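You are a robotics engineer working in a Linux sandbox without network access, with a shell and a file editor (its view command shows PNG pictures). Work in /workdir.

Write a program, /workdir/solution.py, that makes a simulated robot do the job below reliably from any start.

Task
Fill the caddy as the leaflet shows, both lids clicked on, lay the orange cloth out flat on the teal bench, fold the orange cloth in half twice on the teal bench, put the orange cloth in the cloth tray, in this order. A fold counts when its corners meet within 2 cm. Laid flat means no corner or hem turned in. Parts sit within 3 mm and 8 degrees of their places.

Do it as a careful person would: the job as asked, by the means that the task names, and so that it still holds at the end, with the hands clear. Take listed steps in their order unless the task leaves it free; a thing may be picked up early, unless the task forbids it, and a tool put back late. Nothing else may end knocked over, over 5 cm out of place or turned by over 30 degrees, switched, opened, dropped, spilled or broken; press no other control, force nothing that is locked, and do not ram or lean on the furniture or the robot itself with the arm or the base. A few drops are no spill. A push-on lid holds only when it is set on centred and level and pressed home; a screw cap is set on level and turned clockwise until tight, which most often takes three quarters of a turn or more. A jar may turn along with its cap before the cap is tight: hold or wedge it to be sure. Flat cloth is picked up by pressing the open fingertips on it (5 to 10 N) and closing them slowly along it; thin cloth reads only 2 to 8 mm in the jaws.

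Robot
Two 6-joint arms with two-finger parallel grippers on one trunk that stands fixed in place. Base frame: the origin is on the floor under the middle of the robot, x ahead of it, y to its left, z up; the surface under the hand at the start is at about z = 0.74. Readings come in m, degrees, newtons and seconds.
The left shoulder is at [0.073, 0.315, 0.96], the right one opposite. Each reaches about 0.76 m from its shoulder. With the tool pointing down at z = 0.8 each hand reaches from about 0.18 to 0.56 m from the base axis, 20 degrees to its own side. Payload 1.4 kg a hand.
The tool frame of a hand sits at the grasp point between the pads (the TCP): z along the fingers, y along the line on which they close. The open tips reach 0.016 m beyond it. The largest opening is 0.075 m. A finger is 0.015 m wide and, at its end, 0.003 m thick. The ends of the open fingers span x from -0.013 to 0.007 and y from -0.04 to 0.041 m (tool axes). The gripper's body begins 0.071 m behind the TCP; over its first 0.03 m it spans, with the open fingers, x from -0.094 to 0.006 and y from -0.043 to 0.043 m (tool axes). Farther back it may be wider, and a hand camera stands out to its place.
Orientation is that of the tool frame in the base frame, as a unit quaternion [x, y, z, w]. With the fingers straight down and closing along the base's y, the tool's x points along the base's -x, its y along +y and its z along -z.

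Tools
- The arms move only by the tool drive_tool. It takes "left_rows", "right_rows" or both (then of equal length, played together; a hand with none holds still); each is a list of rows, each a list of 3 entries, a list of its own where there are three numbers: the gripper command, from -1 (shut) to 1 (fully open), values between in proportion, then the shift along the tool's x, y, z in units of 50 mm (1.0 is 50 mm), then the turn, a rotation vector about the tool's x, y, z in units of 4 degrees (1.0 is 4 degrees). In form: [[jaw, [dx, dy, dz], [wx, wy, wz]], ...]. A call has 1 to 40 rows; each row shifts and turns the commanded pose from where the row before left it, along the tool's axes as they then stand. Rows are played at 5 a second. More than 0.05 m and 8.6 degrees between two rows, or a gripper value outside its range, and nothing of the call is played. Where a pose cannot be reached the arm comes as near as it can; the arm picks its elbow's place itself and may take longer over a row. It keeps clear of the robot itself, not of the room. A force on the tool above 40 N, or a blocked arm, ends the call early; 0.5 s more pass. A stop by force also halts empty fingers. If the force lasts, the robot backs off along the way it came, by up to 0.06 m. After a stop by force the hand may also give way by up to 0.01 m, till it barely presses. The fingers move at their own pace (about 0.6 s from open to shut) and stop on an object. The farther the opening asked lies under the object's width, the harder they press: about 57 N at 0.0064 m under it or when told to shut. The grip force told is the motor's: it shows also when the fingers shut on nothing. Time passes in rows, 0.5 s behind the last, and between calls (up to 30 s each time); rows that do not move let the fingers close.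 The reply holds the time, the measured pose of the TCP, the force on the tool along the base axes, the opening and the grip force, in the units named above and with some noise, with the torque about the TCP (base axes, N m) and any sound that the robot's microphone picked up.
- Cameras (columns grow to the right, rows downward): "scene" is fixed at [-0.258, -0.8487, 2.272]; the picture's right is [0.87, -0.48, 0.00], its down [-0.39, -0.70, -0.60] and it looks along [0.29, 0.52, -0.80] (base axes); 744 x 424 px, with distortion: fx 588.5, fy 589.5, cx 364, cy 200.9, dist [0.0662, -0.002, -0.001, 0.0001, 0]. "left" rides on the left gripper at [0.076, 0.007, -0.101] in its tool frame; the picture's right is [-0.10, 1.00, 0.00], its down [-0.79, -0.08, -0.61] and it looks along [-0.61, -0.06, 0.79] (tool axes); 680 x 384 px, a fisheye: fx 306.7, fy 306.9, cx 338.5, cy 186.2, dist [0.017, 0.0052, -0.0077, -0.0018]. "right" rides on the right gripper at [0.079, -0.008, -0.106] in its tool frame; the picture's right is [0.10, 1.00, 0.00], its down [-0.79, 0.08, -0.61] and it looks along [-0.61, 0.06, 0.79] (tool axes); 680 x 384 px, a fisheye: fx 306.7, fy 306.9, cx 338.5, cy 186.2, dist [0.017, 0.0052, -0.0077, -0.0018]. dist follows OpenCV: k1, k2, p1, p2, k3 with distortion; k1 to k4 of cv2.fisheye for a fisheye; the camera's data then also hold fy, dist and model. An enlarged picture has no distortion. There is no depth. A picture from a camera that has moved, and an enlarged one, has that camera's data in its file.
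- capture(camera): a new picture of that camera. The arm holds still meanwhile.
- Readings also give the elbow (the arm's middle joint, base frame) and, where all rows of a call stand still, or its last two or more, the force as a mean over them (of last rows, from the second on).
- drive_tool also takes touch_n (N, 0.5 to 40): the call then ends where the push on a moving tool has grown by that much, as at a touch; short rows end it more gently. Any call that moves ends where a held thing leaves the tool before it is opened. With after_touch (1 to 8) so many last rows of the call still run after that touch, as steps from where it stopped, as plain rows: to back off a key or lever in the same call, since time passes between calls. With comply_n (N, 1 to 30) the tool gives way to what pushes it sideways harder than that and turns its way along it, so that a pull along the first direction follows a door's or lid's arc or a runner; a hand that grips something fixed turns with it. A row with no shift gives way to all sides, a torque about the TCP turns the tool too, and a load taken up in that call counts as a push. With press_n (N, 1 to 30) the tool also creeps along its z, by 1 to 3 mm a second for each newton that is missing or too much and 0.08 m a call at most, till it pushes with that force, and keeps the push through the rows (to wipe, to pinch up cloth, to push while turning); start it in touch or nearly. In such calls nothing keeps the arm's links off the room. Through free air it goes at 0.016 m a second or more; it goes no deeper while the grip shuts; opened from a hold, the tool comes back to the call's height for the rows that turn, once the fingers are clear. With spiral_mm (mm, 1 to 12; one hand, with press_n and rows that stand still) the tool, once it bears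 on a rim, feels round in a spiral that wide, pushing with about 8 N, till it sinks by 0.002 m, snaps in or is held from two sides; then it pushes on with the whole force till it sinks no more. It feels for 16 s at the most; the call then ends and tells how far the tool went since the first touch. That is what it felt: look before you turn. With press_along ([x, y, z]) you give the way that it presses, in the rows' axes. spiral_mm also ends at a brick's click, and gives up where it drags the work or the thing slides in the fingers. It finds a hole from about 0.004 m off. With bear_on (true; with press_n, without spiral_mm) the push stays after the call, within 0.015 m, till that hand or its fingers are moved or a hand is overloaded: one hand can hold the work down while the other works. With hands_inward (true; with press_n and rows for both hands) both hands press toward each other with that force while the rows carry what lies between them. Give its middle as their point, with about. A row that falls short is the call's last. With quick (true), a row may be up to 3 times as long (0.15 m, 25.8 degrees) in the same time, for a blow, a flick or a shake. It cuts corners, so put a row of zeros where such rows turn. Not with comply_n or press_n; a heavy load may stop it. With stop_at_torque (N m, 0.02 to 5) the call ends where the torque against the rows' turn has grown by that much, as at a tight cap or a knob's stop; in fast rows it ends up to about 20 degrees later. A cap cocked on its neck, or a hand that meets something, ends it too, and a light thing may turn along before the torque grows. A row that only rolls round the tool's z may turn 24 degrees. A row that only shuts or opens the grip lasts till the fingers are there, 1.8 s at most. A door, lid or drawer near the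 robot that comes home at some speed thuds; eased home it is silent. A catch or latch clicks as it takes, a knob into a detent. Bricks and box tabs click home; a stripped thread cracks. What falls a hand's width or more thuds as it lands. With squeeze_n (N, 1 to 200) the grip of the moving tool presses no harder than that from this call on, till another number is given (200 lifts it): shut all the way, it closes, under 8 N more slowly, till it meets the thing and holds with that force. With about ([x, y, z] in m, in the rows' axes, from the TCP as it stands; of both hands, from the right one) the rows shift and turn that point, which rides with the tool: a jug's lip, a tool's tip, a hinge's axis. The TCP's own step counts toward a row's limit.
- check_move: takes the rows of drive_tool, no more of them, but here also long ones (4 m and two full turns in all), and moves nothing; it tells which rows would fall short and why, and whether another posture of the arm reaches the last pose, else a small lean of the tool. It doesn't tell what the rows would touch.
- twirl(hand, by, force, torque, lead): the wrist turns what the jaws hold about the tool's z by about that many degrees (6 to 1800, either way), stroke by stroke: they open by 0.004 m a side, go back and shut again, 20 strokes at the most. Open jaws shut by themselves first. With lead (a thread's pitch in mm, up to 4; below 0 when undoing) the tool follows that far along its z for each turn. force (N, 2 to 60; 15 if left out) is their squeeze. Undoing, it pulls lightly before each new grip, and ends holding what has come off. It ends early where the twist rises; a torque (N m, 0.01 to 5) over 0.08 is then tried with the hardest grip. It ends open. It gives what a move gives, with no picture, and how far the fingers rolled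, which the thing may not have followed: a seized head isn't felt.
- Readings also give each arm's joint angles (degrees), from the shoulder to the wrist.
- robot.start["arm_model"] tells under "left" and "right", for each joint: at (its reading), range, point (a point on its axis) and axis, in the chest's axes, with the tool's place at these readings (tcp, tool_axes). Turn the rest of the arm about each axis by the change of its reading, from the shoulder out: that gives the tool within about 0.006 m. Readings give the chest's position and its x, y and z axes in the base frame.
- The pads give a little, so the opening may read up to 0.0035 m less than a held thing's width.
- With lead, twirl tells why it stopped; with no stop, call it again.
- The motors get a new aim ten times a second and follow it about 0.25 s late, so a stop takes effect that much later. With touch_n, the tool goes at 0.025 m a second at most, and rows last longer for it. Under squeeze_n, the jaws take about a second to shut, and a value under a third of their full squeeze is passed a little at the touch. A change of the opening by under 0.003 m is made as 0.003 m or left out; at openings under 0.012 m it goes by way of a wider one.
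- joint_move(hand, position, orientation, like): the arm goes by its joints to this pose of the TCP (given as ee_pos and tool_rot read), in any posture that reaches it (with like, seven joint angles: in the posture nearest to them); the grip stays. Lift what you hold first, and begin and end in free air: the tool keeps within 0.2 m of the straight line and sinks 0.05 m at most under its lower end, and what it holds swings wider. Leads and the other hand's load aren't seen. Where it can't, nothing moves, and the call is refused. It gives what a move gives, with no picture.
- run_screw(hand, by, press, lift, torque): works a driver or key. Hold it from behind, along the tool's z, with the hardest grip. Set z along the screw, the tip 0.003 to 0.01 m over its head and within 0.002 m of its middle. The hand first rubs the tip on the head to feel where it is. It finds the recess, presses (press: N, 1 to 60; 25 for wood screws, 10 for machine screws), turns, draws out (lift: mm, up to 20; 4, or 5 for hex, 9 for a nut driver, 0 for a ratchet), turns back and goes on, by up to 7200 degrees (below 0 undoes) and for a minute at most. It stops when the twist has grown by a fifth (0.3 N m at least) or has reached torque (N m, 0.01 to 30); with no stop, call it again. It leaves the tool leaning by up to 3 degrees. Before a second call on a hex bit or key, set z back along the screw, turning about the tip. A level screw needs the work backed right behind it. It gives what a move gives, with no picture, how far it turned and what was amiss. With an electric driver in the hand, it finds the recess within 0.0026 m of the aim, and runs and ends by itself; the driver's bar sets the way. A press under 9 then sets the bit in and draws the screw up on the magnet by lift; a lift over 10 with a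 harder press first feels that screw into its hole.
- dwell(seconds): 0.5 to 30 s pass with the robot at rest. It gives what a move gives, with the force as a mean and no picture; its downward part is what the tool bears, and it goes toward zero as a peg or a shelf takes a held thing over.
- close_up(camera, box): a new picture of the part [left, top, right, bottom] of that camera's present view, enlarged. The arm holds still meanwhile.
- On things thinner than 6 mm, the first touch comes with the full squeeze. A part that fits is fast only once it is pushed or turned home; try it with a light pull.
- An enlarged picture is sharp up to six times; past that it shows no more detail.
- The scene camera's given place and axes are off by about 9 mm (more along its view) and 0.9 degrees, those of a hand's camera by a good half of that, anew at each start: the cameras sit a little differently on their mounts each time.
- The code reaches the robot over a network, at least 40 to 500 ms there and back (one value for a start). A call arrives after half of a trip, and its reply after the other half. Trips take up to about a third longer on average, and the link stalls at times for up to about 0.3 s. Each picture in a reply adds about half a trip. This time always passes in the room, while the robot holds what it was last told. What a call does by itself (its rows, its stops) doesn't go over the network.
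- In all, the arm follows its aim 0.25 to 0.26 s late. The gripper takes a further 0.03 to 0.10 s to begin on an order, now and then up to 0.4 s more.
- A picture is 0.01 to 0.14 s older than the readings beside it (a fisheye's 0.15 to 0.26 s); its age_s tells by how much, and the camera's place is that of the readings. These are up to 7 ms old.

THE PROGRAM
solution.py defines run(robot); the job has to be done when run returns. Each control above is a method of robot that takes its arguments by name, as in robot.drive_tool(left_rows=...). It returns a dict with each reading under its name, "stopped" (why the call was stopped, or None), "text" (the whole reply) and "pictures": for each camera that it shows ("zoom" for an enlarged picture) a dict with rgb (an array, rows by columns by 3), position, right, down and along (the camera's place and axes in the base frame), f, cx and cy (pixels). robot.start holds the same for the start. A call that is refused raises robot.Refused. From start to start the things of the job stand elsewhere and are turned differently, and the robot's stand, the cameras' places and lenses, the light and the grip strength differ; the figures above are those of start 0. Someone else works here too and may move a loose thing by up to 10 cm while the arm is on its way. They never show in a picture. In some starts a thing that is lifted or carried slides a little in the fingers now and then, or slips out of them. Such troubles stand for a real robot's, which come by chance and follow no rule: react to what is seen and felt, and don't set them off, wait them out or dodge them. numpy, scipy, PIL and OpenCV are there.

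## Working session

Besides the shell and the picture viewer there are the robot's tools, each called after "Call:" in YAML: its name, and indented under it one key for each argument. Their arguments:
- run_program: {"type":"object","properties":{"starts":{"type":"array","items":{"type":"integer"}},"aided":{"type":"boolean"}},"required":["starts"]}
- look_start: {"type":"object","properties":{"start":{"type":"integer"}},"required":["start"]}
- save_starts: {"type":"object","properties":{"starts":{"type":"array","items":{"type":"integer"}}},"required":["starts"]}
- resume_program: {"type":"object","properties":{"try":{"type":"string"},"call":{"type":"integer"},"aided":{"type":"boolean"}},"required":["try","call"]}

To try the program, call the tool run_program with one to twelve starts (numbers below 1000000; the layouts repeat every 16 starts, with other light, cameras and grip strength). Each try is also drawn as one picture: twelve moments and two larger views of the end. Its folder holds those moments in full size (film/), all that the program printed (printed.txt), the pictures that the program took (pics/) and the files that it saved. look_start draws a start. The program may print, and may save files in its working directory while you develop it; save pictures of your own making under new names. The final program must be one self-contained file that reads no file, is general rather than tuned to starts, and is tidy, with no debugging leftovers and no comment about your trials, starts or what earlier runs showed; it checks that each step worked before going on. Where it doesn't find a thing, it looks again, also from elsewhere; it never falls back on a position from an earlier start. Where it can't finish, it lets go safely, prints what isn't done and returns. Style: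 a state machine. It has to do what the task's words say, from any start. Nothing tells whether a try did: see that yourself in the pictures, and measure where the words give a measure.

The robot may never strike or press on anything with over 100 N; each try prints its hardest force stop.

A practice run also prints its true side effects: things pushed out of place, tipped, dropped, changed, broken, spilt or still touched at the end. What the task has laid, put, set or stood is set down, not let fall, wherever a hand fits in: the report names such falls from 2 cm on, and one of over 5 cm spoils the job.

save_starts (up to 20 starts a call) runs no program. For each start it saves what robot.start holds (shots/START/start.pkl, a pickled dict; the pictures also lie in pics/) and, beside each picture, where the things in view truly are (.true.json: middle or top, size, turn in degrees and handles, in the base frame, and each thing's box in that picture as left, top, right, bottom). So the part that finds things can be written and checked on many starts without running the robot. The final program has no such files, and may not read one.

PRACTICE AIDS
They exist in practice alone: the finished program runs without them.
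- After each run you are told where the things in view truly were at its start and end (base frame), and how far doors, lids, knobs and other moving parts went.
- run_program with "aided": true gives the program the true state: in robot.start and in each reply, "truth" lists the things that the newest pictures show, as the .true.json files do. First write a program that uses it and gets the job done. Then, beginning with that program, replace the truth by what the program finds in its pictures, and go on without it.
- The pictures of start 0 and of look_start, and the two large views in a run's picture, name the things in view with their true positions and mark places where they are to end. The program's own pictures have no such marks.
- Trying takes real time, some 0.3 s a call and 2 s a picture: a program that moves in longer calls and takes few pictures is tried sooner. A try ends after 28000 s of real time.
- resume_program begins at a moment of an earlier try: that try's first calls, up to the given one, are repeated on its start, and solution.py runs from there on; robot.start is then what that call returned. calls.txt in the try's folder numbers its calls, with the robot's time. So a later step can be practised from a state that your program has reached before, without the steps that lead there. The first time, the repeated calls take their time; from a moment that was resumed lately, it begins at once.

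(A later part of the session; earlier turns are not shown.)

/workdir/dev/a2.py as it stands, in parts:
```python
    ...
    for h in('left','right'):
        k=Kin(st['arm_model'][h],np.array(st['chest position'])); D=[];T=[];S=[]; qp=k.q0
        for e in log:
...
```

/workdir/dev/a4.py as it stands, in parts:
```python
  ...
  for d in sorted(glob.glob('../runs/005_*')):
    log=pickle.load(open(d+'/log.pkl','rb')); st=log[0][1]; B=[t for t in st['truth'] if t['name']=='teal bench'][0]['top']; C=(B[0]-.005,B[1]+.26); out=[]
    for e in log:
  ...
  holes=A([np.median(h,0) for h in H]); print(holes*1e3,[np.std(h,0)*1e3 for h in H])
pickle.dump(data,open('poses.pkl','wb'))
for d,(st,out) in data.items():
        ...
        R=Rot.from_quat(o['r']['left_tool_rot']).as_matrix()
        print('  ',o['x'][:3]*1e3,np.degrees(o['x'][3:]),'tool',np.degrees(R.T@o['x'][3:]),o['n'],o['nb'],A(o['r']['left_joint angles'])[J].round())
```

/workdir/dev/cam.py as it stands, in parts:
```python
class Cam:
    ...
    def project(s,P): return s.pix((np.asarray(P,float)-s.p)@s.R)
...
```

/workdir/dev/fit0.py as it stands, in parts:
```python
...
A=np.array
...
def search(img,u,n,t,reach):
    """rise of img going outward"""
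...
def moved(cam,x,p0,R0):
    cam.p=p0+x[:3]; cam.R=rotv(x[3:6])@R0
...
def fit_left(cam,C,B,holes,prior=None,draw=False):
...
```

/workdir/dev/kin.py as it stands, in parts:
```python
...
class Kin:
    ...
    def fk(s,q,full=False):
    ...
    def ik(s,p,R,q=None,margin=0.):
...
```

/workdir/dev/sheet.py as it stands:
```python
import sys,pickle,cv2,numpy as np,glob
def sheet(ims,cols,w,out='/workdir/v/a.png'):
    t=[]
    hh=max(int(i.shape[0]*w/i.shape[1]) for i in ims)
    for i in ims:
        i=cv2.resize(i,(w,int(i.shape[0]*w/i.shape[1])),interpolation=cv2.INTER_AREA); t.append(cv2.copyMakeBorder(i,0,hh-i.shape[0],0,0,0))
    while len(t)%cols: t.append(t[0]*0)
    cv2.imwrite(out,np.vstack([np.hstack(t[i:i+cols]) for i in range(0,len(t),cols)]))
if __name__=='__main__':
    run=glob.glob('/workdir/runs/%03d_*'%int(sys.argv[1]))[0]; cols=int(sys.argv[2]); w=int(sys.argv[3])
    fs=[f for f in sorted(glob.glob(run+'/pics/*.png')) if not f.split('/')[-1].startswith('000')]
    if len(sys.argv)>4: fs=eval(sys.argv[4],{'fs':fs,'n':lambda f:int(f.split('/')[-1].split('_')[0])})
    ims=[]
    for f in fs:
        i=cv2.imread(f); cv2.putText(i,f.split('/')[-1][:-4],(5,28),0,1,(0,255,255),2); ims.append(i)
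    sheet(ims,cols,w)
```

```bash
cd /workdir/dev && cat > a5.py <<'E'
from fit0 import *
data=pickle.load(open('poses.pkl','rb'))
for d,(st,out) in data.items():
    k=Kin(st['arm_model']['left'],A(st['chest position'])); rows=[]
    log=pickle.load(open(d+'/log.pkl','rb')); Q=[k.q0]+[np.radians(e[4]['left_joint angles'])[J] for e in log if e[0]=='move']; Ts=[0]+[e[4]['time_s'] for e in log if e[0]=='move']
    print(d)
    for o in out:
        q=np.radians(o['r']['left_joint angles'])[J]; p,R,P,Ax=k.fk(q,True); i=Ts.index(o['r']['time_s']); s=np.sign(Q[i]-Q[i-1])
        Jc=np.vstack([np.cross(Ax,o['p0']-P).T,Ax.T]); dq=np.linalg.solve(Jc,o['x'])
        com=p+R@[-0.035,0,-0.12]
        g=[np.cross(com-P[j],[0,0,-1])@Ax[j]*1e3 for j in(3,4,5)]
        rows.append(np.r_[np.degrees(dq),s,g])
    rows=A(rows); print(rows[np.argsort(rows[:,12])].round(1))
E
python3 a5.py
```

```text
../runs/005_start0
[[ -1.2  -5.4   4.9  -2.    0.6  -0.2   1.    1.   -1.   -1.    1.   -1.   -5.7 -11.9  -0.1]
 [ -1.5  -4.3   3.7  -1.7   0.4  -1.   -1.    1.   -1.    1.   -1.   -1.    1.8  -4.7   0.1]
 [ -1.5  -7.    8.   -3.6  -0.1  -0.5   1.    1.   -1.    1.    1.   -1.    1.9  -3.1  -0. ]
 [ -1.3  -4.6   3.4  -1.4   0.6  -0.4   1.    1.   -1.    1.    1.   -1.    4.1 -14.5   0.3]
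 [  1.6  -1.3  -2.1   4.7   0.3   2.   -1.   -1.    1.   -1.   -1.   -1.    5.2   0.4   0.2]
 [  1.4  -2.5   0.3   1.6  -0.5   2.    1.    0.   -1.    1.    1.    1.    5.4  -1.2   0.1]
 [  1.3  -1.2  -2.    2.9  -0.8   2.    1.   -1.    1.   -1.    1.    1.    6.   -2.9  -0.1]
 [ -1.2  -1.4  -0.4   1.8   1.1  -0.7  -1.    1.   -1.    1.   -1.    1.    7.6   7.7   0.3]
 [ -0.4  -2.9   0.9   2.    0.6   0.   -1.    1.   -1.    1.    1.    1.    9.5  -1.1   0.1]
 [ -0.9  -0.7  -2.5   3.8   1.3  -0.2  -1.    1.   -1.    1.   -1.   -1.   11.5   3.4   0.2]
 [  1.1  -2.2  -1.1   4.3   0.3   1.7   1.    1.   -1.   -1.    1.    1.   13.7   0.2  -0.1]
 [ -0.8  -3.    0.9   2.2   0.7  -0.   -1.   -1.    1.   -1.   -1.   -1.   17.8   1.6   0.1]
 [ -0.7  -3.5   1.9   1.6   0.7  -0.   -1.    1.   -1.    1.   -1.   -1.   20.    2.2   0.1]
 [  0.3  -1.8  -1.2   4.3   0.2   0.8   1.   -1.    1.   -1.    1.    1.   24.9  -0.4  -0. ]
 [ -1.1  -1.6  -1.3   4.3  -0.2  -1.   -1.   -1.    1.   -1.   -1.    1.   29.5   2.3   0.1]]
../runs/005_start13
[[  0.4   0.4  -1.    1.3  -0.1   2.2  -1.    1.   -1.    1.   -1.   -1.  -30.6  -1.5   0.1]
 [  0.4   1.3  -2.1   1.9  -0.1   2.3   1.    1.   -1.    1.    1.    1.  -12.3   2.   -0.1]
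 [ -0.8  -3.2   4.6  -2.6  -0.4   1.7   1.    1.   -1.    1.    1.   -1.    1.6  -3.4  -0. ]
 [  1.1   1.7  -2.5   2.3   0.1   3.   -1.    1.    1.   -1.   -1.   -1.    3.1   1.9   0.1]
 [ -1.9  -3.6   4.7  -3.4  -0.7   0.3   1.    1.   -1.    1.    1.   -1.    3.2 -14.5   0.2]
 [  0.4  -1.1   1.   -0.5  -0.5   2.4   1.    1.   -1.    1.    1.    1.    4.8  -2.8  -0.1]
 [  0.4  -1.5   1.8  -0.9  -0.6   2.4   1.   -1.    1.   -1.    1.    1.    5.2   0.2   0.1]
 [  0.5   2.6  -3.7   2.8  -0.5   2.4   1.   -1.    1.    1.    1.    1.    6.3  -4.6  -0. ]
 [  1.    0.5  -0.9   1.6   0.1   2.8  -1.   -1.    1.   -1.   -1.   -1.    6.4   0.3   0.2]
 [ -0.9   0.7  -1.1   1.6  -0.2   1.   -1.    1.   -1.    1.   -1.   -1.    8.5   3.5   0. ]
 [  0.9  -0.3  -0.2   1.3   0.1   2.8   1.    1.    1.   -1.    1.    1.   11.4   0.5  -0. ]
 [ -0.3  -2.5   2.7  -0.6  -0.2   1.9  -1.   -1.   -1.    1.   -1.   -1.   16.8   1.8   0.1]
 [ -0.3  -2.2   2.9  -1.1  -0.    1.9  -1.    1.   -1.    1.   -1.   -1.   19.    2.1   0.1]
 [  0.7   1.4  -1.7   1.9  -0.2   2.7   1.   -1.    1.   -1.    1.    1.   19.6  -3.9   0. ]
 [  0.2  -1.6   1.8  -0.    0.    2.1  -1.   -1.    1.   -1.   -1.    1.   29.1   3.    0. ]]
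../runs/005_start2
[[-0.9 -3.9  6.2 -3.3 -0.7  0.3  1.   1.  -1.   1.  -1.  -1.   1.6 -3.7  0.1]
 [-0.6 -0.4 -0.4  1.4 -1.3 -0.   1.  -1.   1.   1.   1.   1.   3.9  0.4  0.1]
 [-0.3 -3.5  5.1 -2.4 -0.9  0.2  1.   1.  -1.  -1.   1.   1.   4.3  3.1 -0.1]
 [-0.6 -1.1  1.   0.6 -1.2 -0.4 -1.  -1.   1.  -1.  -1.  -1.   4.9  0.5  0.2]
 [-0.1  1.7 -4.1  3.9  0.   1.  -1.   1.  -1.   1.  -1.  -1.  14.4  2.7  0.2]
 [-0.2 -0.5 -0.1  1.5 -0.4  0.7 -1.  -1.   1.   1.  -1.  -1.  16.1  1.1 -0. ]
 [ 0.3  1.2 -2.7  3.1 -0.3  0.8 -1.   1.  -1.   1.  -1.  -1.  16.2  1.8 -0.4]
 [-0.8 -1.1  1.   0.6 -1.6 -0.3  1.  -1.   1.  -1.   1.   1.  18.8 -4.3 -0.1]
 [-1.7  1.4 -3.   3.3 -1.8 -1.2  1.  -1.   1.  -1.   1.   1.  34.1 -2.5 -0.7]]
../runs/005_start9
[[ -2.   -7.4  13.5  -9.5  -3.3  -2.    1.    1.   -1.    1.    1.   -1.    2.6  -3.6   0.1]
 [ -2.1  -2.3   3.1  -2.3  -3.5  -3.   -1.   -1.    1.   -1.   -1.   -1.    6.3  -0.2   0.2]
 [ -1.4  -3.9   5.8  -4.   -3.   -1.9  -1.    1.   -1.   -1.   -1.   -1.    6.3   1.4   0. ]
 [ -1.6  -3.2   4.4  -3.1  -3.5  -2.4  -1.   -1.    1.   -1.    1.    1.    7.    0.4   0.1]
 [ -1.5  -4.5   6.6  -4.4  -3.1  -1.7   1.    1.   -1.    1.    1.    1.   10.8  -2.3  -0.1]
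 [ -1.3  -1.4   1.6  -1.6  -2.2  -1.5  -1.    1.   -1.    1.   -1.   -1.   15.2   1.8   0.2]
 [ -1.2  -9.8  15.6 -11.2  -2.2  -1.6   1.   -1.    1.   -1.    1.    1.   16.2  -3.6  -0.1]
 [ -1.    0.7   1.1  -2.7  -2.7  -0.9  -1.   -1.    1.    1.   -1.   -1.   19.9   7.9  -0.1]
 [ -1.4   0.6   1.   -2.6  -2.7  -1.1   1.    1.   -1.   -1.    0.    1.   21.1   8.2  -0.2]
 [ -1.4  -0.   -0.9   0.7  -2.7  -1.6   1.   -1.    1.   -1.    1.    1.   23.3  -2.5   0. ]
 [ -2.2   0.6  -1.7   1.2  -3.   -2.9  -1.    1.    1.   -1.   -1.   -1.   34.8   4.    0.1]
 [ -3.2   1.2  -2.5   1.2  -3.4  -3.4   1.   -1.    1.   -1.    1.    1.   37.4   4.2  -0.7]]
```

```bash
cd /workdir/dev && cat > a6.py <<'E'
from fit0 import *
holes=A([[0.0039,0.0643,0.0223],[0.0039,0.0164,0.0133],[0.0039,-0.0236,0.0153],[0.0039,-0.0676,0.0174]])
data=pickle.load(open('poses.pkl','rb')); S=[]
for d,(st,out) in data.items():
    B=[t for t in st['truth'] if t['name']=='teal bench'][0]['top']; C=(B[0]-.005,B[1]+.26)
    k=Kin(st['arm_model']['left'],A(st['chest position'])); L=[]
    log=pickle.load(open(d+'/log.pkl','rb')); mv=[e for e in log if e[0]=='move']; Ts=[e[4]['time_s'] for e in mv]
    for o in out:
        cam=Cam(o['pic']); x,r,(P,N,Q,ID)=fit_left(cam,C,B,holes); g=abs(r)<0.7
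        def res(x):
            moved(cam,x,o['p0'],o['R0']); return ((cam.project(P[g])-Q[g])*N[g]).sum(1)
        Jm=A([(res(x+1e-6*e)-res(x))/1e-6 for e in np.eye(6)]).T
        cov=np.linalg.inv(Jm.T@Jm)*1.2**2+np.diag([3e-4]*3+[1e-3]*3)**2
        q=np.radians(o['r']['left_joint angles'])[J]; p,R,Pj,Ax=k.fk(q,True)
        qc,_=k.ik(*mv[Ts.index(o['r']['time_s'])][2]['left'],q)
        L.append(dict(x=x,W=np.linalg.cholesky(np.linalg.inv(cov)).T,q=q,p=p,R=R,P=Pj,Ax=Ax,Jc=np.vstack([np.cross(Ax,o['p0']-Pj).T,Ax.T]),lag=qc-q,sd=np.sqrt(np.diag(cov))))
    S.append(L)
pickle.dump(S,open('S.pkl','wb')); print(np.median([o['sd'] for L in S for o in L],0)*[1e3,1e3,1e3,57,57,57])
E
python3 a6.py; cat > a7.py <<'E'
from fit0 import *
S=pickle.load(open('S.pkl','rb'))
def feats(o,g):
    # hand mass at com (tool frame); link4 mass; forearm; upper arm
    com=o['p']+o['R']@[g[0],g[1],g[2]]; P,Ax=o['P'],o['Ax']
    ms=[(com,1.0,5),((P[4]+P[3])/2,g[3],3),((P[2]+P[3])/2,1.0,2),((P[1]+P[2])/2,1.4,1)]
    return A([sum(np.cross(c-P[j],[0,0,-9.8*m])@Ax[j] for c,m,l in ms if l>=j) for j in range(6)])
def model(o,v,g,mode):
    tau=feats(o,g); dq=v[6:12]+v[12:18]*np.tanh(tau/g[4])+v[18:24]*tau
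    if mode: dq=dq-v[24:30]*np.tanh(o['lag']/0.004)
    return o['Jc']@dq+np.r_[o['R']@v[:3],o['R']@v[3:6]]
sd=np.r_[[.004]*3,[.006]*3,[.02]*6,[.02]*6,[.004]*3,[.02]*3,[.01]*6]
for mode in(0,1):
    def res(z):
        g=z[:5]; r=[(g-[-.04,0,-.12,.4,.03])/[.02,.005,.03,.2,.05]]
        for i,L in enumerate(S):
            v=z[5+30*i:35+30*i]; r+=[o['W']@(o['x']-model(o,v,g,mode)) for o in L]+[v/sd]
        return np.concatenate(r)
    s=least_squares(res,np.r_[-.04,0,-.12,.4,.03,np.zeros(30*len(S))],x_scale=np.r_[.01,.01,.01,.1,.01,np.tile(sd,len(S))],loss='soft_l1',max_nfev=25)
    z=s.x; print('mode',mode,s.cost,z[:5]*1e3)
    for i,L in enumerate(S):
        v=z[5+30*i:35+30*i]; print(' cam',v[:3]*1e3,np.degrees(v[3:6]),'\n  off',np.degrees(v[6:12]),'back',np.degrees(v[12:18]),'\n  comp',np.degrees(v[18:24]),'lag',np.degrees(v[24:30]))
        print('  rms',np.sqrt(np.mean([(o['x']-model(o,v,z[:5],mode))**2 for o in L],0))*[1e3,1e3,1e3,57,57,57])
print(A([feats(o,z[:5]) for o in S[0]]))
E
python3 a7.py
```

```text
[1.31 1.27 1.49 0.21 0.28 0.18]
mode 0 401.70662413496757 [ -37.29   -4.69 -139.01  484.24   19.26]
 cam [ 8.72 -4.46 -8.7 ] [-0.33  0.79  0.  ] 
  off [-0.3  -0.77  0.82  0.14 -0.2   0.57] back [-0.   -0.77  0.82 -0.14  0.19  0.46] 
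  comp [ 0.    0.05 -0.33  2.39  0.13  0.02] lag [ 0. -0.  0.  0.  0.  0.]
  rms [4.92 2.03 3.41 0.27 1.04 0.24]
 cam [ 5.32 -6.85 -3.14] [-0.63 -0.15 -0.02] 
  off [-0.46  0.28 -0.01 -0.23 -0.2   1.54] back [ 0.    0.28 -0.01 -0.08 -0.25  0.06] 
  comp [ 0.    0.   -0.    1.33 -0.09  0.01] lag [-0.  0.  0.  0.  0. -0.]
  rms [4.56 2.57 2.47 0.44 0.87 0.27]
 cam [-0.06  0.67 -5.1 ] [ 0.22  0.23 -0.08] 
  off [-0.25 -0.16  0.19 -0.12  0.    0.82] back [-0.   -0.16  0.19 -0.08 -0.56  1.05] 
  comp [ 0.   -0.01  0.15  0.35  0.22  0.02] lag [-0. -0. -0. -0. -0.  0.]
  rms [3.78 2.27 4.55 0.34 0.85 0.34]
 cam [1.92 5.68 4.55] [0.45 0.01 0.  ] 
  off [-0.63 -0.76  0.54 -0.5  -1.75 -0.74] back [-0.   -0.76  0.54 -0.57 -0.39 -0.39] 
  comp [ 0.    0.01  0.02 -0.74  0.05 -0.05] lag [0. 0. 0. 0. 0. 0.]
  rms [6.33 3.88 6.19 0.52 1.22 0.51]
mode 1 373.70058401983505 [ -39.46   -1.66 -105.32  412.09   17.8 ]
 cam [  8.17  -4.34 -11.33] [-0.43  0.73  0.01] 
  off [-0.27 -0.76  0.6  -0.14 -0.11  0.47] back [ 0.   -0.76  0.6  -0.24 -0.07  0.4 ] 
  comp [ 0.    0.06 -0.16  1.61  1.46  0.01] lag [ 0.09  0.05  0.02 -0.01  0.03  0.15]
  rms [4.9  2.03 3.28 0.26 1.05 0.19]
 cam [ 6.35 -7.3  -3.77] [-0.7  -0.12 -0.02] 
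  off [-0.49  0.34 -0.15 -0.31 -0.37  1.51] back [-0.    0.34 -0.15  0.01 -0.06 -0.09] 
  comp [-0.    0.    0.04  0.62 -1.3  -0.  ] lag [0.16 0.05 0.04 0.07 0.07 0.12]
  rms [4.59 2.65 2.46 0.46 0.87 0.28]
 cam [ 0.21  0.79 -4.4 ] [ 0.3   0.19 -0.06] 
  off [-0.3  -0.07  0.25  0.02 -0.52  0.57] back [ 0.   -0.07  0.25  0.03  0.07  1.32] 
  comp [-0.   -0.03  0.09  0.19 -0.43  0.03] lag [ 0.2   0.02 -0.05  0.04  0.17  0.19]
  rms [3.63 2.15 4.53 0.23 0.81 0.31]
 cam [1.5  5.79 5.69] [ 0.53 -0.03  0.  ] 
  off [-0.72 -0.91  0.43 -0.41 -2.09 -0.88] back [-0.   -0.91  0.43 -0.41  0.3  -0.9 ] 
  comp [ 0.    0.03  0.02 -0.09 -1.43 -0.02] lag [ 0.1   0.08 -0.03 -0.04  0.06  0.04]
  rms [6.02 3.71 5.65 0.41 1.16 0.46]
[[ 0.    8.64  4.82  0.14  0.02 -0.  ]
 [ 0.    8.66  4.85  0.19 -0.07 -0.  ]
 [ 0.    6.95  5.05  0.33  0.08 -0.  ]
 [ 0.    7.66  4.92  0.23  0.11 -0.  ]
 [ 0.    9.34  4.72  0.01 -0.08  0.  ]
 [ 0.    9.47  4.81  0.08  0.01 -0.  ]
 [ 0.   10.18  4.86  0.16  0.17 -0.  ]
 [ 0.    7.94  4.89  0.18 -0.1  -0.  ]
 [ 0.    6.99  4.84  0.21 -0.02 -0.  ]
 [ 0.    8.56  4.8   0.11 -0.12  0.  ]
 [ 0.    5.55  5.19  0.49  0.07 -0.  ]
 [ 0.    6.7   4.91  0.31 -0.01 -0.  ]
 [ 0.    7.6   5.04  0.36  0.09 -0.  ]
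 [ 0.    8.29  4.95  0.24  0.04 -0.  ]
 [ 0.    6.66  5.14  0.45  0.   -0.  ]]
```

```bash
cd /workdir/dev && cat > a8.py <<'E'
from fit0 import *
from sheet import sheet
holes=A([[0.0039,0.0643,0.0223],[0.0039,0.0164,0.0133],[0.0039,-0.0236,0.0153],[0.0039,-0.0676,0.0174]])
data=pickle.load(open('poses.pkl','rb')); st,out=data['../runs/005_start0']; ims=[]
for i in(0,3,4,10):
    cam=Cam(out[i]['pic']); x,r,im=fit_left(cam,(0.485,0.36),(0.49,0.1),holes,draw=True); ims.append(im); print(np.degrees(x[3:]))
sheet(ims,2,800)
E
python3 a8.py
```

```text
[ 0.39 -2.72  0.96]
[1.04 0.89 0.89]
[ 0.66 -2.42  0.91]
[-0.22  1.26  0.05]
```

View /workdir/v/a.png

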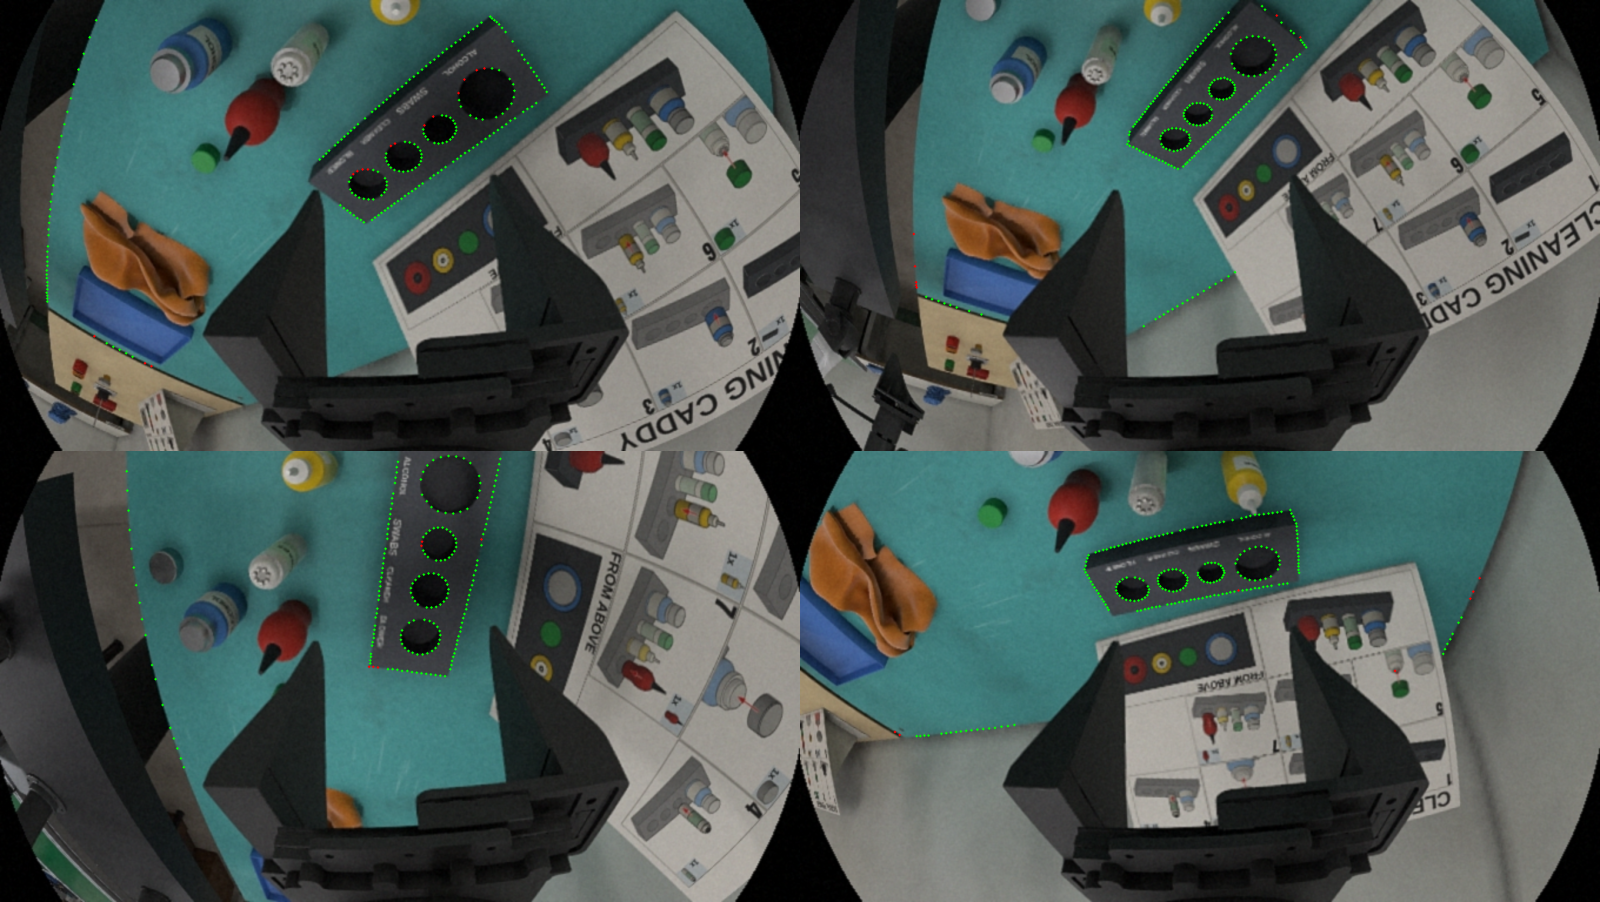

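```bash
cd /workdir/dev && cat > a9.py <<'E'
from fit0 import *
from scipy.sparse import lil_matrix
holes=A([[0.0039,0.0643,0.0223],[0.0039,0.0164,0.0133],[0.0039,-0.0236,0.0153],[0.0039,-0.0676,0.0174]])
data=pickle.load(open('poses.pkl','rb')); S=pickle.load(open('S.pkl','rb'))
# per picture: linearised in 6 pose + 4 bench offsets + caddy edge bias
for (d,(st,out)),L in zip(data.items(),S):
    B=[t for t in st['truth'] if t['name']=='teal bench'][0]['top']; C=(B[0]-.005,B[1]+.26)
    for o,l in zip(out,L):
        cam=Cam(o['pic']); x,r,(P,N,Q,ID)=fit_left(cam,C,B,holes); g=abs(r)<0.8; P,N,Q,ID=P[g],N[g],Q[g],ID[g]
        E=np.zeros((len(P),3,4)); b=ID==2
        E[b&(abs(P[:,0]-B[0]+.295)<1e-6),0,0]=-1;E[b&(abs(P[:,0]-B[0]-.295)<1e-6),0,1]=1;E[b&(abs(P[:,1]-B[1]+.63)<1e-6),1,2]=-1;E[b&(abs(P[:,1]-B[1]-.63)<1e-6),1,3]=1
        def res(z):
            moved(cam,z,o['p0'],o['R0']); return ((cam.project(P+E@z[6:10])-Q)*N).sum(1)+z[10]*(ID==0)+z[11]*(ID==1)
        z=np.r_[x,np.zeros(6)]; r0=res(z); Jm=A([(res(z+1e-6*e)-r0)/1e-6 for e in np.eye(12)]).T
        M=np.linalg.qr(np.c_[Jm,r0-Jm@z],mode='r'); l['M']=M/0.8
pickle.dump(S,open('S2.pkl','wb'))
E
python3 a9.py; cat > a10.py <<'E'
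from fit0 import *
S=pickle.load(open('S2.pkl','rb'))
src=open('a7.py').read(); exec(src[src.index('def feats'):src.index('for mode')])
for mode in(0,1):
    def res(z):
        g=z[:5]; r=[(g-[-.04,0,-.12,.4,.03])/[.02,.005,.03,.2,.05]]
        for i,L in enumerate(S):
            v=z[11+30*i:41+30*i]; r+=[o['M']@np.r_[model(o,v,g,mode),z[5:11],1] for o in L]+[v/sd]
        return np.concatenate(r)
    s=least_squares(res,np.r_[-.04,0,-.12,.4,.03,np.zeros(6+30*len(S))],x_scale=np.r_[.01,.01,.01,.1,.01,[.005]*4,1,1,np.tile(sd,len(S))],loss='soft_l1',f_scale=3,max_nfev=25)
    z=s.x; print('mode',mode,s.cost,z[:5]*1e3,'bench',z[5:9]*1e3,z[9:11])
    for i,L in enumerate(S):
        v=z[11+30*i:41+30*i]; print(' cam',v[:3]*1e3,np.degrees(v[3:6]),'\n  off',np.degrees(v[6:12]),'back',np.degrees(v[12:18]),'\n  comp',np.degrees(v[18:24]),'lag',np.degrees(v[24:30]))
        X=A([np.linalg.lstsq(o['M'][:,:6],-o['M'][:,6:]@np.r_[z[5:11],1])[0] for o in L]); 
        print('  rms',np.sqrt(np.mean((X-A([model(o,v,z[:5],mode) for o in L]))**2,0))*[1e3,1e3,1e3,57,57,57])
        if mode and i in(0,3): print(X*[1e3,1e3,1e3,57,57,57])
E
python3 a10.py
```

```text
mode 0 1455.5125374152526 [ -38.67    0.43 -120.14  420.22   29.91] bench [8.22 7.35 5.99 9.12] [-0.16 -0.03]
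 cam [ 10.82  -2.09 -12.26] [-0.12  0.33 -0.03] 
  off [ 0.09 -0.41  0.06  1.01  0.28  0.79] back [ 0.   -0.41  0.06 -1.1  -0.07 -1.15] 
  comp [ 0.    0.03 -0.01  1.12  0.79 -0.04] lag [-0.  0. -0. -0.  0.  0.]
  rms [0.89 0.75 1.15 0.13 0.24 0.14]
 cam [ 7.3  -3.67  1.75] [-0.15 -0.2  -0.09] 
  off [-0.15  0.04 -0.22  0.05 -0.17  1.77] back [ 0.    0.04 -0.22  0.12 -0.13  0.06] 
  comp [ 0.   -0.02  0.05  0.71 -0.81  0.  ] lag [ 0. -0.  0.  0. -0.  0.]
  rms [2.47 3.29 1.58 0.52 0.38 0.28]
 cam [ 1.67 -1.11 -5.86] [-0.1   0.02 -0.01] 
  off [-0.44 -0.09  0.17 -0.11 -0.71  0.32] back [-0.   -0.09  0.17 -0.1  -0.1   0.01] 
  comp [0.   0.   0.13 0.6  0.13 0.  ] lag [ 0. -0. -0. -0. -0. -0.]
  rms [1.7  1.   1.04 0.07 0.35 0.16]
 cam [ 2.99  3.49 -1.68] [ 0.21 -0.17  0.01] 
  off [-0.78 -0.61  0.41 -0.84 -2.08 -0.73] back [ 0.   -0.61  0.41 -0.84  0.   -0.54] 
  comp [-0.    0.05  0.1  -0.1  -0.66 -0.02] lag [0. 0. 0. 0. 0. 0.]
  rms [2.15 2.33 1.54 0.33 0.37 0.27]
mode 1 1073.7190273835563 [ -38.82    0.6  -122.12  429.94   31.59] bench [7.4  5.84 1.62 7.87] [-0.23 -0.06]
 cam [11.53 -1.54 -8.9 ] [-0.07  0.23 -0.04] 
  off [ 0.19 -0.51 -0.07  0.61  0.34  0.78] back [ 0.   -0.51 -0.07 -0.23  0.06 -0.01] 
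  comp [-0.    0.03 -0.03  1.13  0.35 -0.  ] lag [ 0.15 -0.04 -0.04  0.04  0.08  0.08]
  rms [1.3  0.64 1.72 0.13 0.35 0.08]
[[-13.43   4.73  14.03   0.52  -0.29   0.88]
 [ -4.19 -12.75  12.41  -0.15  -0.31   0.69]
 [-15.44   0.08  11.91   0.51   0.12   0.8 ]
 [-12.65   6.01  13.16   0.71   0.2    0.74]
 [ -7.19   9.13  16.41   0.49  -0.6    0.89]
 [ -7.27  10.27  16.93   0.82  -1.05   0.56]
 [ -9.71  10.08   9.92   0.47   0.31   0.53]
 [ -3.57 -13.52  12.17  -0.24  -0.68   0.72]
 [ -7.76 -10.15  15.25   0.03   0.44   0.47]
 [ -5.34  10.15  17.16   0.4   -0.87   0.92]
 [-15.47  -1.41  10.89   0.14   0.41   0.51]
 [-10.36  -7.53  14.47  -0.07   0.31   0.69]
 [-14.78   1.67  12.65   0.61   0.23   0.77]
 [-12.37   0.1   13.76   0.44   0.23   0.5 ]
 [-13.33  -6.17  12.39  -0.09   0.39   0.75]]
 cam [ 5.98 -4.1  -0.06] [-0.14 -0.01 -0.08] 
  off [-0.24  0.13 -0.14 -0.06 -0.2   1.7 ] back [ 0.    0.13 -0.14  0.14 -0.15  0.06] 
  comp [ 0.   -0.    0.01  0.53 -0.27  0.  ] lag [ 0.1   0.14  0.07  0.03  0.05 -0.03]
  rms [2.49 3.2  1.38 0.51 0.35 0.26]
 cam [ 2.28 -0.23 -2.86] [ 0.07  0.02 -0.03] 
  off [-0.35  0.21 -0.11  0.39 -0.55  0.37] back [-0.    0.21 -0.11  0.39 -0.06  0.06] 
  comp [-0.   -0.03  0.    0.55  0.11  0.  ] lag [ 0.15  0.07 -0.03  0.04  0.07  0.05]
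  rms [1.24 0.58 0.71 0.07 0.25 0.2 ]
 cam [ 2.3   3.49 -0.68] [ 0.2  -0.05  0.01] 
  off [-0.8  -0.44  0.12 -0.59 -2.09 -0.75] back [ 0.   -0.44  0.12 -0.59  0.03 -0.18] 
  comp [-0.    0.05  0.07  0.12 -0.16 -0.01] lag [ 0.16  0.05 -0.02 -0.    0.08  0.07]
  rms [2.81 1.79 1.57 0.21 0.48 0.24]
[[-2.8   5.88 -1.51 -0.95 -1.97 -0.87]
 [-3.    8.78 -4.34 -1.71 -2.28 -0.18]
 [-5.26  7.58  2.75 -2.13 -1.18 -0.83]
 [-2.07  6.92 -3.01 -1.   -2.22 -0.59]
 [-6.45  4.31  3.37 -2.21 -1.27 -0.56]
 [-9.11  3.    0.93 -1.67 -2.3  -0.55]
 [-6.76  4.38  3.26 -2.29 -1.66 -0.84]
 [-9.97  2.87  2.16 -1.95 -2.4  -0.32]
 [-6.27  6.38  0.29 -1.91 -1.72 -0.69]
 [-0.91  7.03 -6.46 -0.46 -2.65 -0.56]
 [-2.09  7.55 -6.35 -0.59 -2.75 -0.46]
 [-5.04  5.97 -1.25 -0.83 -2.26 -0.74]]
```

```bash
mkdir -p /workdir/src && cd /workdir/src && cat > p0_head.py <<'E'
"""Fill the cleaning caddy, then flatten the cloth, fold it twice and put it in the tray."""
import itertools
import re
from collections import namedtuple

import cv2
import numpy as np
from scipy.ndimage import gaussian_filter1d
from scipy.spatial.transform import Rotation

BENCH_Z = 0.74
HANDS = ("left", "right")
OPEN = 0.075
TIP = 0.016
UP = np.array([0.0, 0.0, 1.0])


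class Trouble(Exception):
    """A step did not work; the state machine decides whether to try again."""


# ------------------------------------------------------------------ geometry

Pose = namedtuple("Pose", "p R")


def vec(*parts):
    return np.hstack(parts).astype(float)


def norm(v):
    return np.linalg.norm(v, axis=-1)


def unit(v):
    v = np.asarray(v, float)
    return v / (norm(v)[..., None] + 1e-12)


def cross(a, b):
    return np.array([a[1] * b[2] - a[2] * b[1], a[2] * b[0] - a[0] * b[2], a[0] * b[1] - a[1] * b[0]])


def turn(rotvec):
    return cv2.Rodrigues(np.asarray(rotvec, float))[0]


def turn_of(matrix):
    return Rotation.from_matrix(matrix).as_rotvec()


def squared_up(matrix):
    u, _, v = np.linalg.svd(matrix)
    return u @ v


def angle_about(axis, a, b):
    return np.arctan2(axis @ cross(a, b), a @ b - (a @ axis) * (b @ axis))


def wrapped(angle):
    return (angle + np.pi) % (2 * np.pi) - np.pi


def heading(v):
    return np.degrees(np.arctan2(v[1], v[0]))


def towards(degrees):
    return np.array([np.cos(np.radians(degrees)), np.sin(np.radians(degrees)), 0.0])


def pointing(yaw=0.0, lean=0.0):
    """Tool axes with the jaws level: the camera looks along yaw, and the fingers lean that way."""
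    return turn(UP * np.radians(yaw)) @ turn([0, -np.radians(lean), 0]) @ np.diag([-1.0, 1.0, -1.0])


def shifted(pose, by):
    return Pose(pose.p + by, pose.R)


def between(a, b, part):
    return Pose(a.p + (b.p - a.p) * part, a.R @ turn(turn_of(a.R.T @ b.R) * part))


def to_world(pose, points):
    return pose.p + np.asarray(points) @ pose.R.T


def to_local(pose, points):
    return (np.asarray(points) - pose.p) @ pose.R

E
cat > p1_arm.py <<'E'

# ---------------------------------------------------------------------- arms

JOINTS = [0, 1, 3, 4, 5, 6]
LIMIT_MARGIN = np.radians(3.0)
HAND_MASS_CENTRE = np.array([-0.04, 0.0, -0.12])
NO_TURN = [0.0, 0.0, 0.0]


class Chain:
    """Kinematics of one arm: a turret, three parallel pitch joints and a two-axis wrist."""

    def __init__(self, model, chest):
        self.at = np.radians(model["at"])[JOINTS]
        self.low, self.high = np.radians(model["range"])[JOINTS].T
        self.points = np.array(model["point"])[JOINTS] + chest
        self.axes = unit(np.array(model["axis"])[JOINTS])
        self.tool = Pose(np.array(model["tcp"]) + chest, squared_up(np.array(model["tool_axes"]).T))
        self.wrist = self.points[5] + self.axes[5] * ((self.points[4] - self.points[5]) @ self.axes[5])
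        self.radial = cross(self.axes[1], UP)
        self.base = self.points[0]

    def frames(self, q):
        """The tool's pose, and a point on and the direction of each joint's axis."""
        rot, shift, points, axes = np.eye(3), np.zeros(3), [], []
        for point, axis, angle in zip(self.points, self.axes, q - self.at):
            points.append(rot @ point + shift)
            axes.append(rot @ axis)
            step = turn(axis * angle)
            shift, rot = shift + rot @ (point - step @ point), rot @ step
        return Pose(rot @ self.tool.p + shift, rot @ self.tool.R), np.array(points), np.array(axes)

    def forward(self, q):
        return self.frames(q)[0]

    def jacobian(self, q, at=None):
        pose, points, axes = self.frames(q)
        return np.vstack([np.cross(axes, (pose.p if at is None else at) - points).T, axes.T])

    def _in_plane(self, v):
        return complex(v[2], v @ self.radial)

    def inverse(self, pose, margin=LIMIT_MARGIN):
        """Elbow-up joint angles for a pose, or None where it is out of reach."""
        pitch_axis, tool = self.axes[1], self.tool
        wrist = to_world(pose, to_local(tool, self.wrist))
        swing = angle_about(UP, self.radial, wrist - self.base)
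        back = turn(-UP * swing)
        wrist, rot = self.base + back @ (wrist - self.base), back @ pose.R
        side = np.sign(self.axes[4] @ cross(pitch_axis, tool.R[:, 2]))
        tilt_axis = side * unit(cross(pitch_axis, rot[:, 2]))
        pitch = angle_about(pitch_axis, self.axes[4], tilt_axis)
        pitched = turn(pitch_axis * pitch)
        span = self._in_plane(wrist + pitched @ (self.points[3] - self.wrist) - self.points[1])
        upper = self._in_plane(self.points[2] - self.points[1])
        fore = self._in_plane(self.points[3] - self.points[2])
        cosine = (abs(upper) ** 2 + abs(span) ** 2 - abs(fore) ** 2) / (2 * abs(upper) * abs(span))
        if abs(cosine) > 0.985:
            return None
        elbow = abs(upper) * span / abs(span) * np.exp(-1j * np.arccos(cosine))
        first, second = np.angle(elbow / upper), np.angle((span - elbow) / fore)
        tilt = angle_about(tilt_axis, pitched @ tool.R[:, 2], rot[:, 2])
        tilted = turn(tilt_axis * tilt) @ pitched
        roll = angle_about(tilted @ self.axes[5], tilted @ tool.R[:, 0], rot[:, 0])
        q = self.at + [swing * self.axes[0][2], first, second - first, pitch - second, tilt, roll]
        middle = (self.low + self.high) / 2
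        q = middle + wrapped(q - middle)
        return q if self.room(q) >= margin else None

    def room(self, q):
        return min((q - self.low).min(), (self.high - q).min())

    def refine(self, q, pose, spread=0.001):
        """Joint angles near q that fit a read pose."""
        for _ in range(2):
            now, jac = self.forward(q), self.jacobian(q)
            weight = 1 / vec([1e-4] * 3, [spread] * 3)
            miss = vec(pose.p - now.p, turn_of(pose.R @ now.R.T)) * weight
            jac = jac * weight[:, None]
            q = q + np.linalg.solve(jac.T @ jac + np.eye(6) / 0.001 ** 2, jac.T @ miss)
        return q


class Arm:
    """One arm: its readings, the pose it was last told, its friction and its calibration."""

    def __init__(self, name, start):
        self.name = name
        self.chain = Chain(start["arm_model"][name], np.array(start["chest position"]))
        self.q = self.chain.at.copy()
        self.told = self.chain.tool
        self.jaw = self.width = start[name + "_width"]
        self.force = np.zeros(3)
        self.squeeze = 0.0
        self.drag = np.radians([[0.35, 1.1, 0.8, 0.8, 0.8, 0.8]]) * [[-1], [1]]
        self.way = np.zeros(6)
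        self.errors = np.zeros(9)
        picture = Picture(start["pictures"][name])
        self.given_mount = Pose(to_local(self.chain.tool, picture.pose.p), self.chain.tool.R.T @ picture.pose.R)

    def read(self, reply):
        name = self.name
        if name + "_ee_pos" not in reply:
            return
        pose = Pose(np.array(reply[name + "_ee_pos"]), Rotation.from_quat(reply[name + "_tool_rot"]).as_matrix())
        self.q = self.chain.refine(np.radians(reply[name + "_joint angles"])[JOINTS], pose)
        self.width = reply[name + "_width"]
        self.squeeze = reply[name + "_finger_force"]
        self.force = np.array(reply.get(name + "_mean force", reply[name + "_force"]))

    def error_basis(self, q):
        """How the joints' true angles depend on the calibration: offsets, and sag under the hand."""
        pose, points, axes = self.chain.frames(q)
        lever = (np.cross(to_world(pose, HAND_MASS_CENTRE) - points, -UP) * axes).sum(1)
        return np.hstack([np.eye(6), np.diag(lever - [0, 0.3, 0, 0, 0, 0])[:, [1, 3, 4]]])

    def true_pose(self, q):
        return self.chain.forward(q + self.error_basis(q) @ self.errors)

    @property
    def pose(self):
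        return self.true_pose(self.q)

    def joints_for(self, pose):
        """The readings at which the tool truly has this pose."""
        q = self.chain.inverse(pose, -np.radians(2))
        if q is not None:
            q = q - self.error_basis(q) @ self.errors
        if q is None or self.chain.room(q) < np.radians(1):
            raise Trouble(f"the {self.name} hand cannot reach {np.round(pose.p, 3)}")
        return q

    def reaches(self, pose, margin=2 * LIMIT_MARGIN):
        return self.chain.inverse(pose, margin) is not None

    @property
    def lag(self):
        told = self.chain.inverse(self.told, -np.pi)
        return np.zeros(6) if told is None else self.chain.refine(told, self.told) - self.q

    def commands(self, path, share=1.0):
        """Joint commands that lead each moving joint by its friction."""
        lead, before, out = self.lag.clip(*self.drag), self.q, []
        for q in path:
            moving = np.abs(q - before) > np.radians(0.025)
            way = np.sign(q - before)
            drag = np.where(way > 0, self.drag[1], self.drag[0])
            lead = np.where(moving, drag * share, lead)
            self.way = np.where(moving, way, self.way)
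            before = np.where(moving, q, before)
            out.append(np.clip(q + lead, self.chain.low + 0.004, self.chain.high - 0.004))
        return out

    def learn(self, before):
        """Take the lag of the joints that have just slid as their friction."""
        lag = self.lag
        for joint, moved in enumerate(self.q - before):
            if moved * self.way[joint] > np.radians(0.08) and abs(lag[joint]) < np.radians(3):
                side = int(moved > 0)
                gain = 0.8 if abs(moved) < np.radians(3) else 0.3
                self.drag[side, joint] += gain * (lag[joint] - self.drag[side, joint])
        self.drag.sort(axis=0)


class Motion:
    """Moves the arms in true coordinates and takes pictures."""

    def __init__(self, robot):
        self.robot = robot
        self.arms = {name: Arm(name, robot.start) for name in HANDS}
        self.reply = robot.start

    def call(self, control, **arguments):
        try:
            reply = getattr(self.robot, control)(**arguments)
        except self.robot.Refused as refusal:
            raise Trouble(f"{control} was refused: {refusal}") from refusal
        for arm in self.arms.values():
            arm.read(reply)
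        self.reply = reply
        return reply

    def play(self, tracks, **options):
        """Play lists of (commanded pose, opening), one for each arm. True if all of it ran."""
        count = max(len(track) for track in tracks.values())
        tracks = {arm: [(arm.told, arm.jaw)] + track + track[-1:] * (count - len(track))
                  for arm, track in tracks.items()}
        steps = {arm: [track[0]] for arm, track in tracks.items()}
        for i in range(count):
            pairs = {arm: track[i:i + 2] for arm, track in tracks.items()}
            size = max(max(norm(b.p - a.p) / 0.049, norm(turn_of(a.R.T @ b.R)) / np.radians(8.4))
                       for (a, _), (b, _) in pairs.values())
            parts = int(size) + 1
            for arm, ((a, _), (b, jaw)) in pairs.items():
                steps[arm] += [(between(a, b, (k + 1) / parts), jaw) for k in range(parts)]
        total = len(next(iter(steps.values()))) - 1
        return all(self._drive({arm: track[i:i + 41] for arm, track in steps.items()}, options)
                   for i in range(0, total, 40))

    def _drive(self, tracks, options):
        rows = {arm.name + "_rows": [[float(np.clip(2 * jaw / OPEN - 1, -1, 1)),
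                                      (to_local(a, b.p) / 0.05).tolist(),
                                      (np.degrees(turn_of(a.R.T @ b.R)) / 4).tolist()]
                                     for (a, _), (b, jaw) in zip(track, track[1:])]
                for arm, track in tracks.items()}
        reply = self.call("drive_tool", **rows, **options)
        cut = reply["stopped"] or "out of reach" in reply["text"]
        row = re.search(r"row (\d+)", reply["stopped"] or reply["text"]) if cut else None
        for arm, track in tracks.items():
            last = min(int(row.group(1)), len(track) - 1) if row else len(track) - 1
            arm.told, arm.jaw = track[last]
            now = arm.chain.forward(arm.q)
            if "press_n" in options:
                along = arm.told.R @ unit(options.get("press_along", UP))
                arm.told = shifted(arm.told, along * ((now.p - arm.told.p) @ along))
            elif cut:
                along = unit(arm.told.p - track[last - 1][0].p)
                arm.told = shifted(arm.told, along * ((now.p - arm.told.p) @ along))
                if "row's line" not in reply["text"]:
                    arm.told = now
        return not cut

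    def follow(self, paths, jaws=None, share=1.0, rest=0, **options):
        """Take the arms through lists of joint readings, one a row."""
        tracks, befores = {}, {}
        for arm, path in paths.items():
            jaw = arm.jaw if jaws is None else jaws
            track = [(arm.chain.forward(q), jaw) for q in arm.commands(path, share)]
            tracks[arm], befores[arm] = track + track[-1:] * rest, arm.q
        done = self.play(tracks, **options)
        if done and "press_n" not in options:
            for arm, before in befores.items():
                arm.learn(before)
        return done

    @staticmethod
    def paces(lengths, step):
        """Parts of a way, one a row, that start and end gently."""
        count = int(np.ceil(max(lengths) / step)) or 1
        weights = np.minimum(np.minimum(np.arange(1, count + 3), np.arange(count + 2, 0, -1)), 3.0)
        if count < 3:
            weights = np.ones(count)
        return np.cumsum(weights) / weights.sum()

    def straight(self, goals, step=0.02, **options):
        """Move the tools along straight lines."""
        starts = {arm: arm.pose for arm in goals}
        parts = self.paces([max(norm(goal.p - starts[arm].p), 0.2 * norm(turn_of(goal.R @ starts[arm].R.T)))
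                            for arm, goal in goals.items()], step)
        return self.follow({arm: [arm.joints_for(between(starts[arm], goal, part)) for part in parts]
                            for arm, goal in goals.items()}, **options)

    def swing(self, goals, step=0.04, **options):
        """Move the tools by turning each joint evenly."""
        ends = {arm: arm.joints_for(goal) for arm, goal in goals.items()}
        parts = self.paces([max(norm(goals[arm].p - arm.pose.p), 0.3 * np.abs(end - arm.q).max())
                            for arm, end in ends.items()], step)
        return self.follow({arm: [arm.q + (end - arm.q) * part for part in parts] for arm, end in ends.items()},
                           **options)

    def settle(self, goals, within=0.0005, tries=5, point=np.zeros(3)):
        """Creep on until a point of each tool is where the goals have it."""
        for _ in range(tries):
            paths = {}
            for arm, goal in goals.items():
                now = arm.pose
                if (norm(to_world(now, point) - to_world(goal, point)) > within
                        or norm(turn_of(goal.R @ now.R.T)) > np.radians(0.2) + within * 8):
                    paths[arm] = [arm.joints_for(goal)]
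            if not paths or not self.follow(paths, share=0.95, rest=1):
                return

    def grip(self, arm, opening, rows=3, **options):
        return self.play({arm: [(arm.told, opening)] * rows}, **options)

    def picture(self, camera, box=None):
        if box is None:
            return Picture(self.call("capture", camera=camera)["pictures"][camera])
        return Picture(self.call("close_up", camera=camera, box=[int(v) for v in box])["pictures"]["zoom"])

E
cat > p2_picture.py <<'E'

# ------------------------------------------------------------------ pictures

class Picture:
    """A picture with its lens and the pose of its camera."""

    def __init__(self, data):
        self.rgb = data["rgb"]
        self.given = self.pose = Pose(np.array(data["position"], float),
                                      squared_up(np.array([data["right"], data["down"], data["along"]]).T))
        self.focal = np.array([data["f"], data.get("fy", data["f"])])
        self.centre = np.array([data["cx"], data["cy"]])
        self.model = data.get("model")
        self.dist = np.array(data.get("dist", np.zeros(4)), float)
        self.size = np.array(self.rgb.shape[1::-1])

    def _bend(self, square):
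        k = self.dist
        square = np.minimum(square, 2.1)
        return 1 + square * (k[0] + square * (k[1] + square * (k[2] + square * k[3])))

    def pixels(self, local):
        """Where points, given in the camera's axes, show."""
        flat, depth = local[..., :2], local[..., 2:]
        if self.model == "fisheye":
            off = norm(flat)[..., None] + 1e-12
            angle = np.arctan2(off, depth)
            return flat / off * angle * self._bend(angle ** 2) * self.focal + self.centre
        return flat / np.maximum(depth, 1e-4) * self.focal + self.centre

    def project(self, points):
        return self.pixels(to_local(self.pose, points))

    def rays(self, pixels):
        flat = (np.asarray(pixels, float) - self.centre) / self.focal
        if self.model != "fisheye":
            return unit(np.concatenate([flat, np.ones_like(flat[..., :1])], -1)) @ self.pose.R.T
        angle = off = norm(flat)[..., None] + 1e-12
        for _ in range(5):
            angle = off / self._bend(angle ** 2)
        return np.concatenate([flat / off * np.sin(angle), np.cos(angle)], -1) @ self.pose.R.T

    def on_plane(self, pixels, z):
        rays = self.rays(pixels)
        return self.pose.p + rays * (z - self.pose.p[2]) / np.minimum(rays[..., 2:], -1e-3)

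E
cat > dbg.py <<'E'

import pickle as _pk, time as _tm
LOG = []
def log(*a):
    LOG.append(a)
def say(*a):
    LOG.append(('say', ' '.join(np.array2string(x, precision=4, suppress_small=True, max_line_width=200) if isinstance(x, np.ndarray) else (f'{x:.4f}' if isinstance(x, float) else str(x)) for x in a)))
def dump():
    _pk.dump(LOG, open('log.pkl', 'wb'))
    open('say.txt', 'w').write('\n'.join(e[1] for e in LOG if e[0] == 'say'))
_call = Motion.call
def _logged(self, control, **arguments):
    r = _call(self, control, **arguments)
    self.calls = getattr(self, 'calls', 0) + 1
    if 'truth' in r: self.truth = r['truth']
    LOG.append(('call', self.calls, control, arguments, r))
    return r
Motion.call = _logged
def truth(m, name):
    return [t for t in getattr(m, 'truth', m.robot.start.get('truth')) if t['name'] == name][-1]
E
cat > t1.py <<'E'
def run(robot):
    m=Motion(robot); log('start',robot.start)
    try: work(m)
    finally: dump()
def work(m):
    L,R=m.arms['left'],m.arms['right']; rng=np.random.default_rng(0)
    def rep(tag,g):
        say(tag,*[x for a in g for x in (np.round((a.pose.p-g[a].p)*1e3,1),np.round(np.degrees(turn_of(a.pose.R@g[a].R.T)),1))], 'lag',np.degrees(L.lag).round(2))
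    for k,(p,yaw,lean) in enumerate([([.35,.35,.95],0,0),([.5,.3,.91],70,10),([.5,.35,.91],0,25)]):
        g={L:Pose(vec(p),pointing(yaw,lean)),R:Pose(vec(p)*[1,-1,1],pointing(-yaw,lean))}
        m.swing(g); rep('swing',g)
        for i in range(4): m.settle(g,tries=1,within=0.0002); rep(' settle',g)
        for d in ([0,0,-.01],[0,0,-.01],[0,0,-.005],[.001,0,0],[0,.001,0],[-.002,-.001,0],[0,0,-.005],[0,0,0.02]):
            g={a:shifted(x,vec(d)) for a,x in g.items()}; m.straight(g,step=0.005); rep(f' by {d}',g)
            m.settle(g,tries=1,within=0.0002); rep('   settle',g)
        say('drag',np.degrees(L.drag).round(2).ravel())
    t=L.told; r=m.call('joint_move',hand='left',position=t.p.tolist(),orientation=Rotation.from_matrix(t.R).as_quat().tolist()); rep('jm',g); say(r['time_s'],r['text'][:200])
E
cat > build.sh <<'E'
#!/bin/bash
cd /workdir/src; cat $(ls p[0-9]_*.py) "$@" > ../solution.py; python3 -c "import ast;ast.parse(open('../solution.py').read())"
E
chmod +x build.sh; ./build.sh dbg.py t1.py; cd ..; python3 - <<'E'
import pickle,numpy as np,solution as s
for n in (0,3,7):
  st=pickle.load(open(f'shots/{n}/start.pkl','rb'))
  for h in s.HANDS:
    a=s.Arm(h,st); rng=np.random.default_rng(0); e=[]
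    for i in range(200):
        q=a.chain.at+rng.normal(0,.3,6); P=a.chain.forward(q); q2=a.chain.inverse(P)
        if q2 is not None: e.append(abs(q2-q).max())
    print(len(e),np.degrees(np.percentile(e,[50,90,100])))
E
```

```text
168 [0.01062561 0.01450809 0.02213227]
143 [0.00545023 0.00745101 0.02134129]
111 [0.00235146 0.00589682 0.01968322]
162 [0.00342755 0.00470037 0.01552819]
138 [0.0012461  0.00289344 0.00501642]
140 [0.00360771 0.00720404 0.0103604 ]
```

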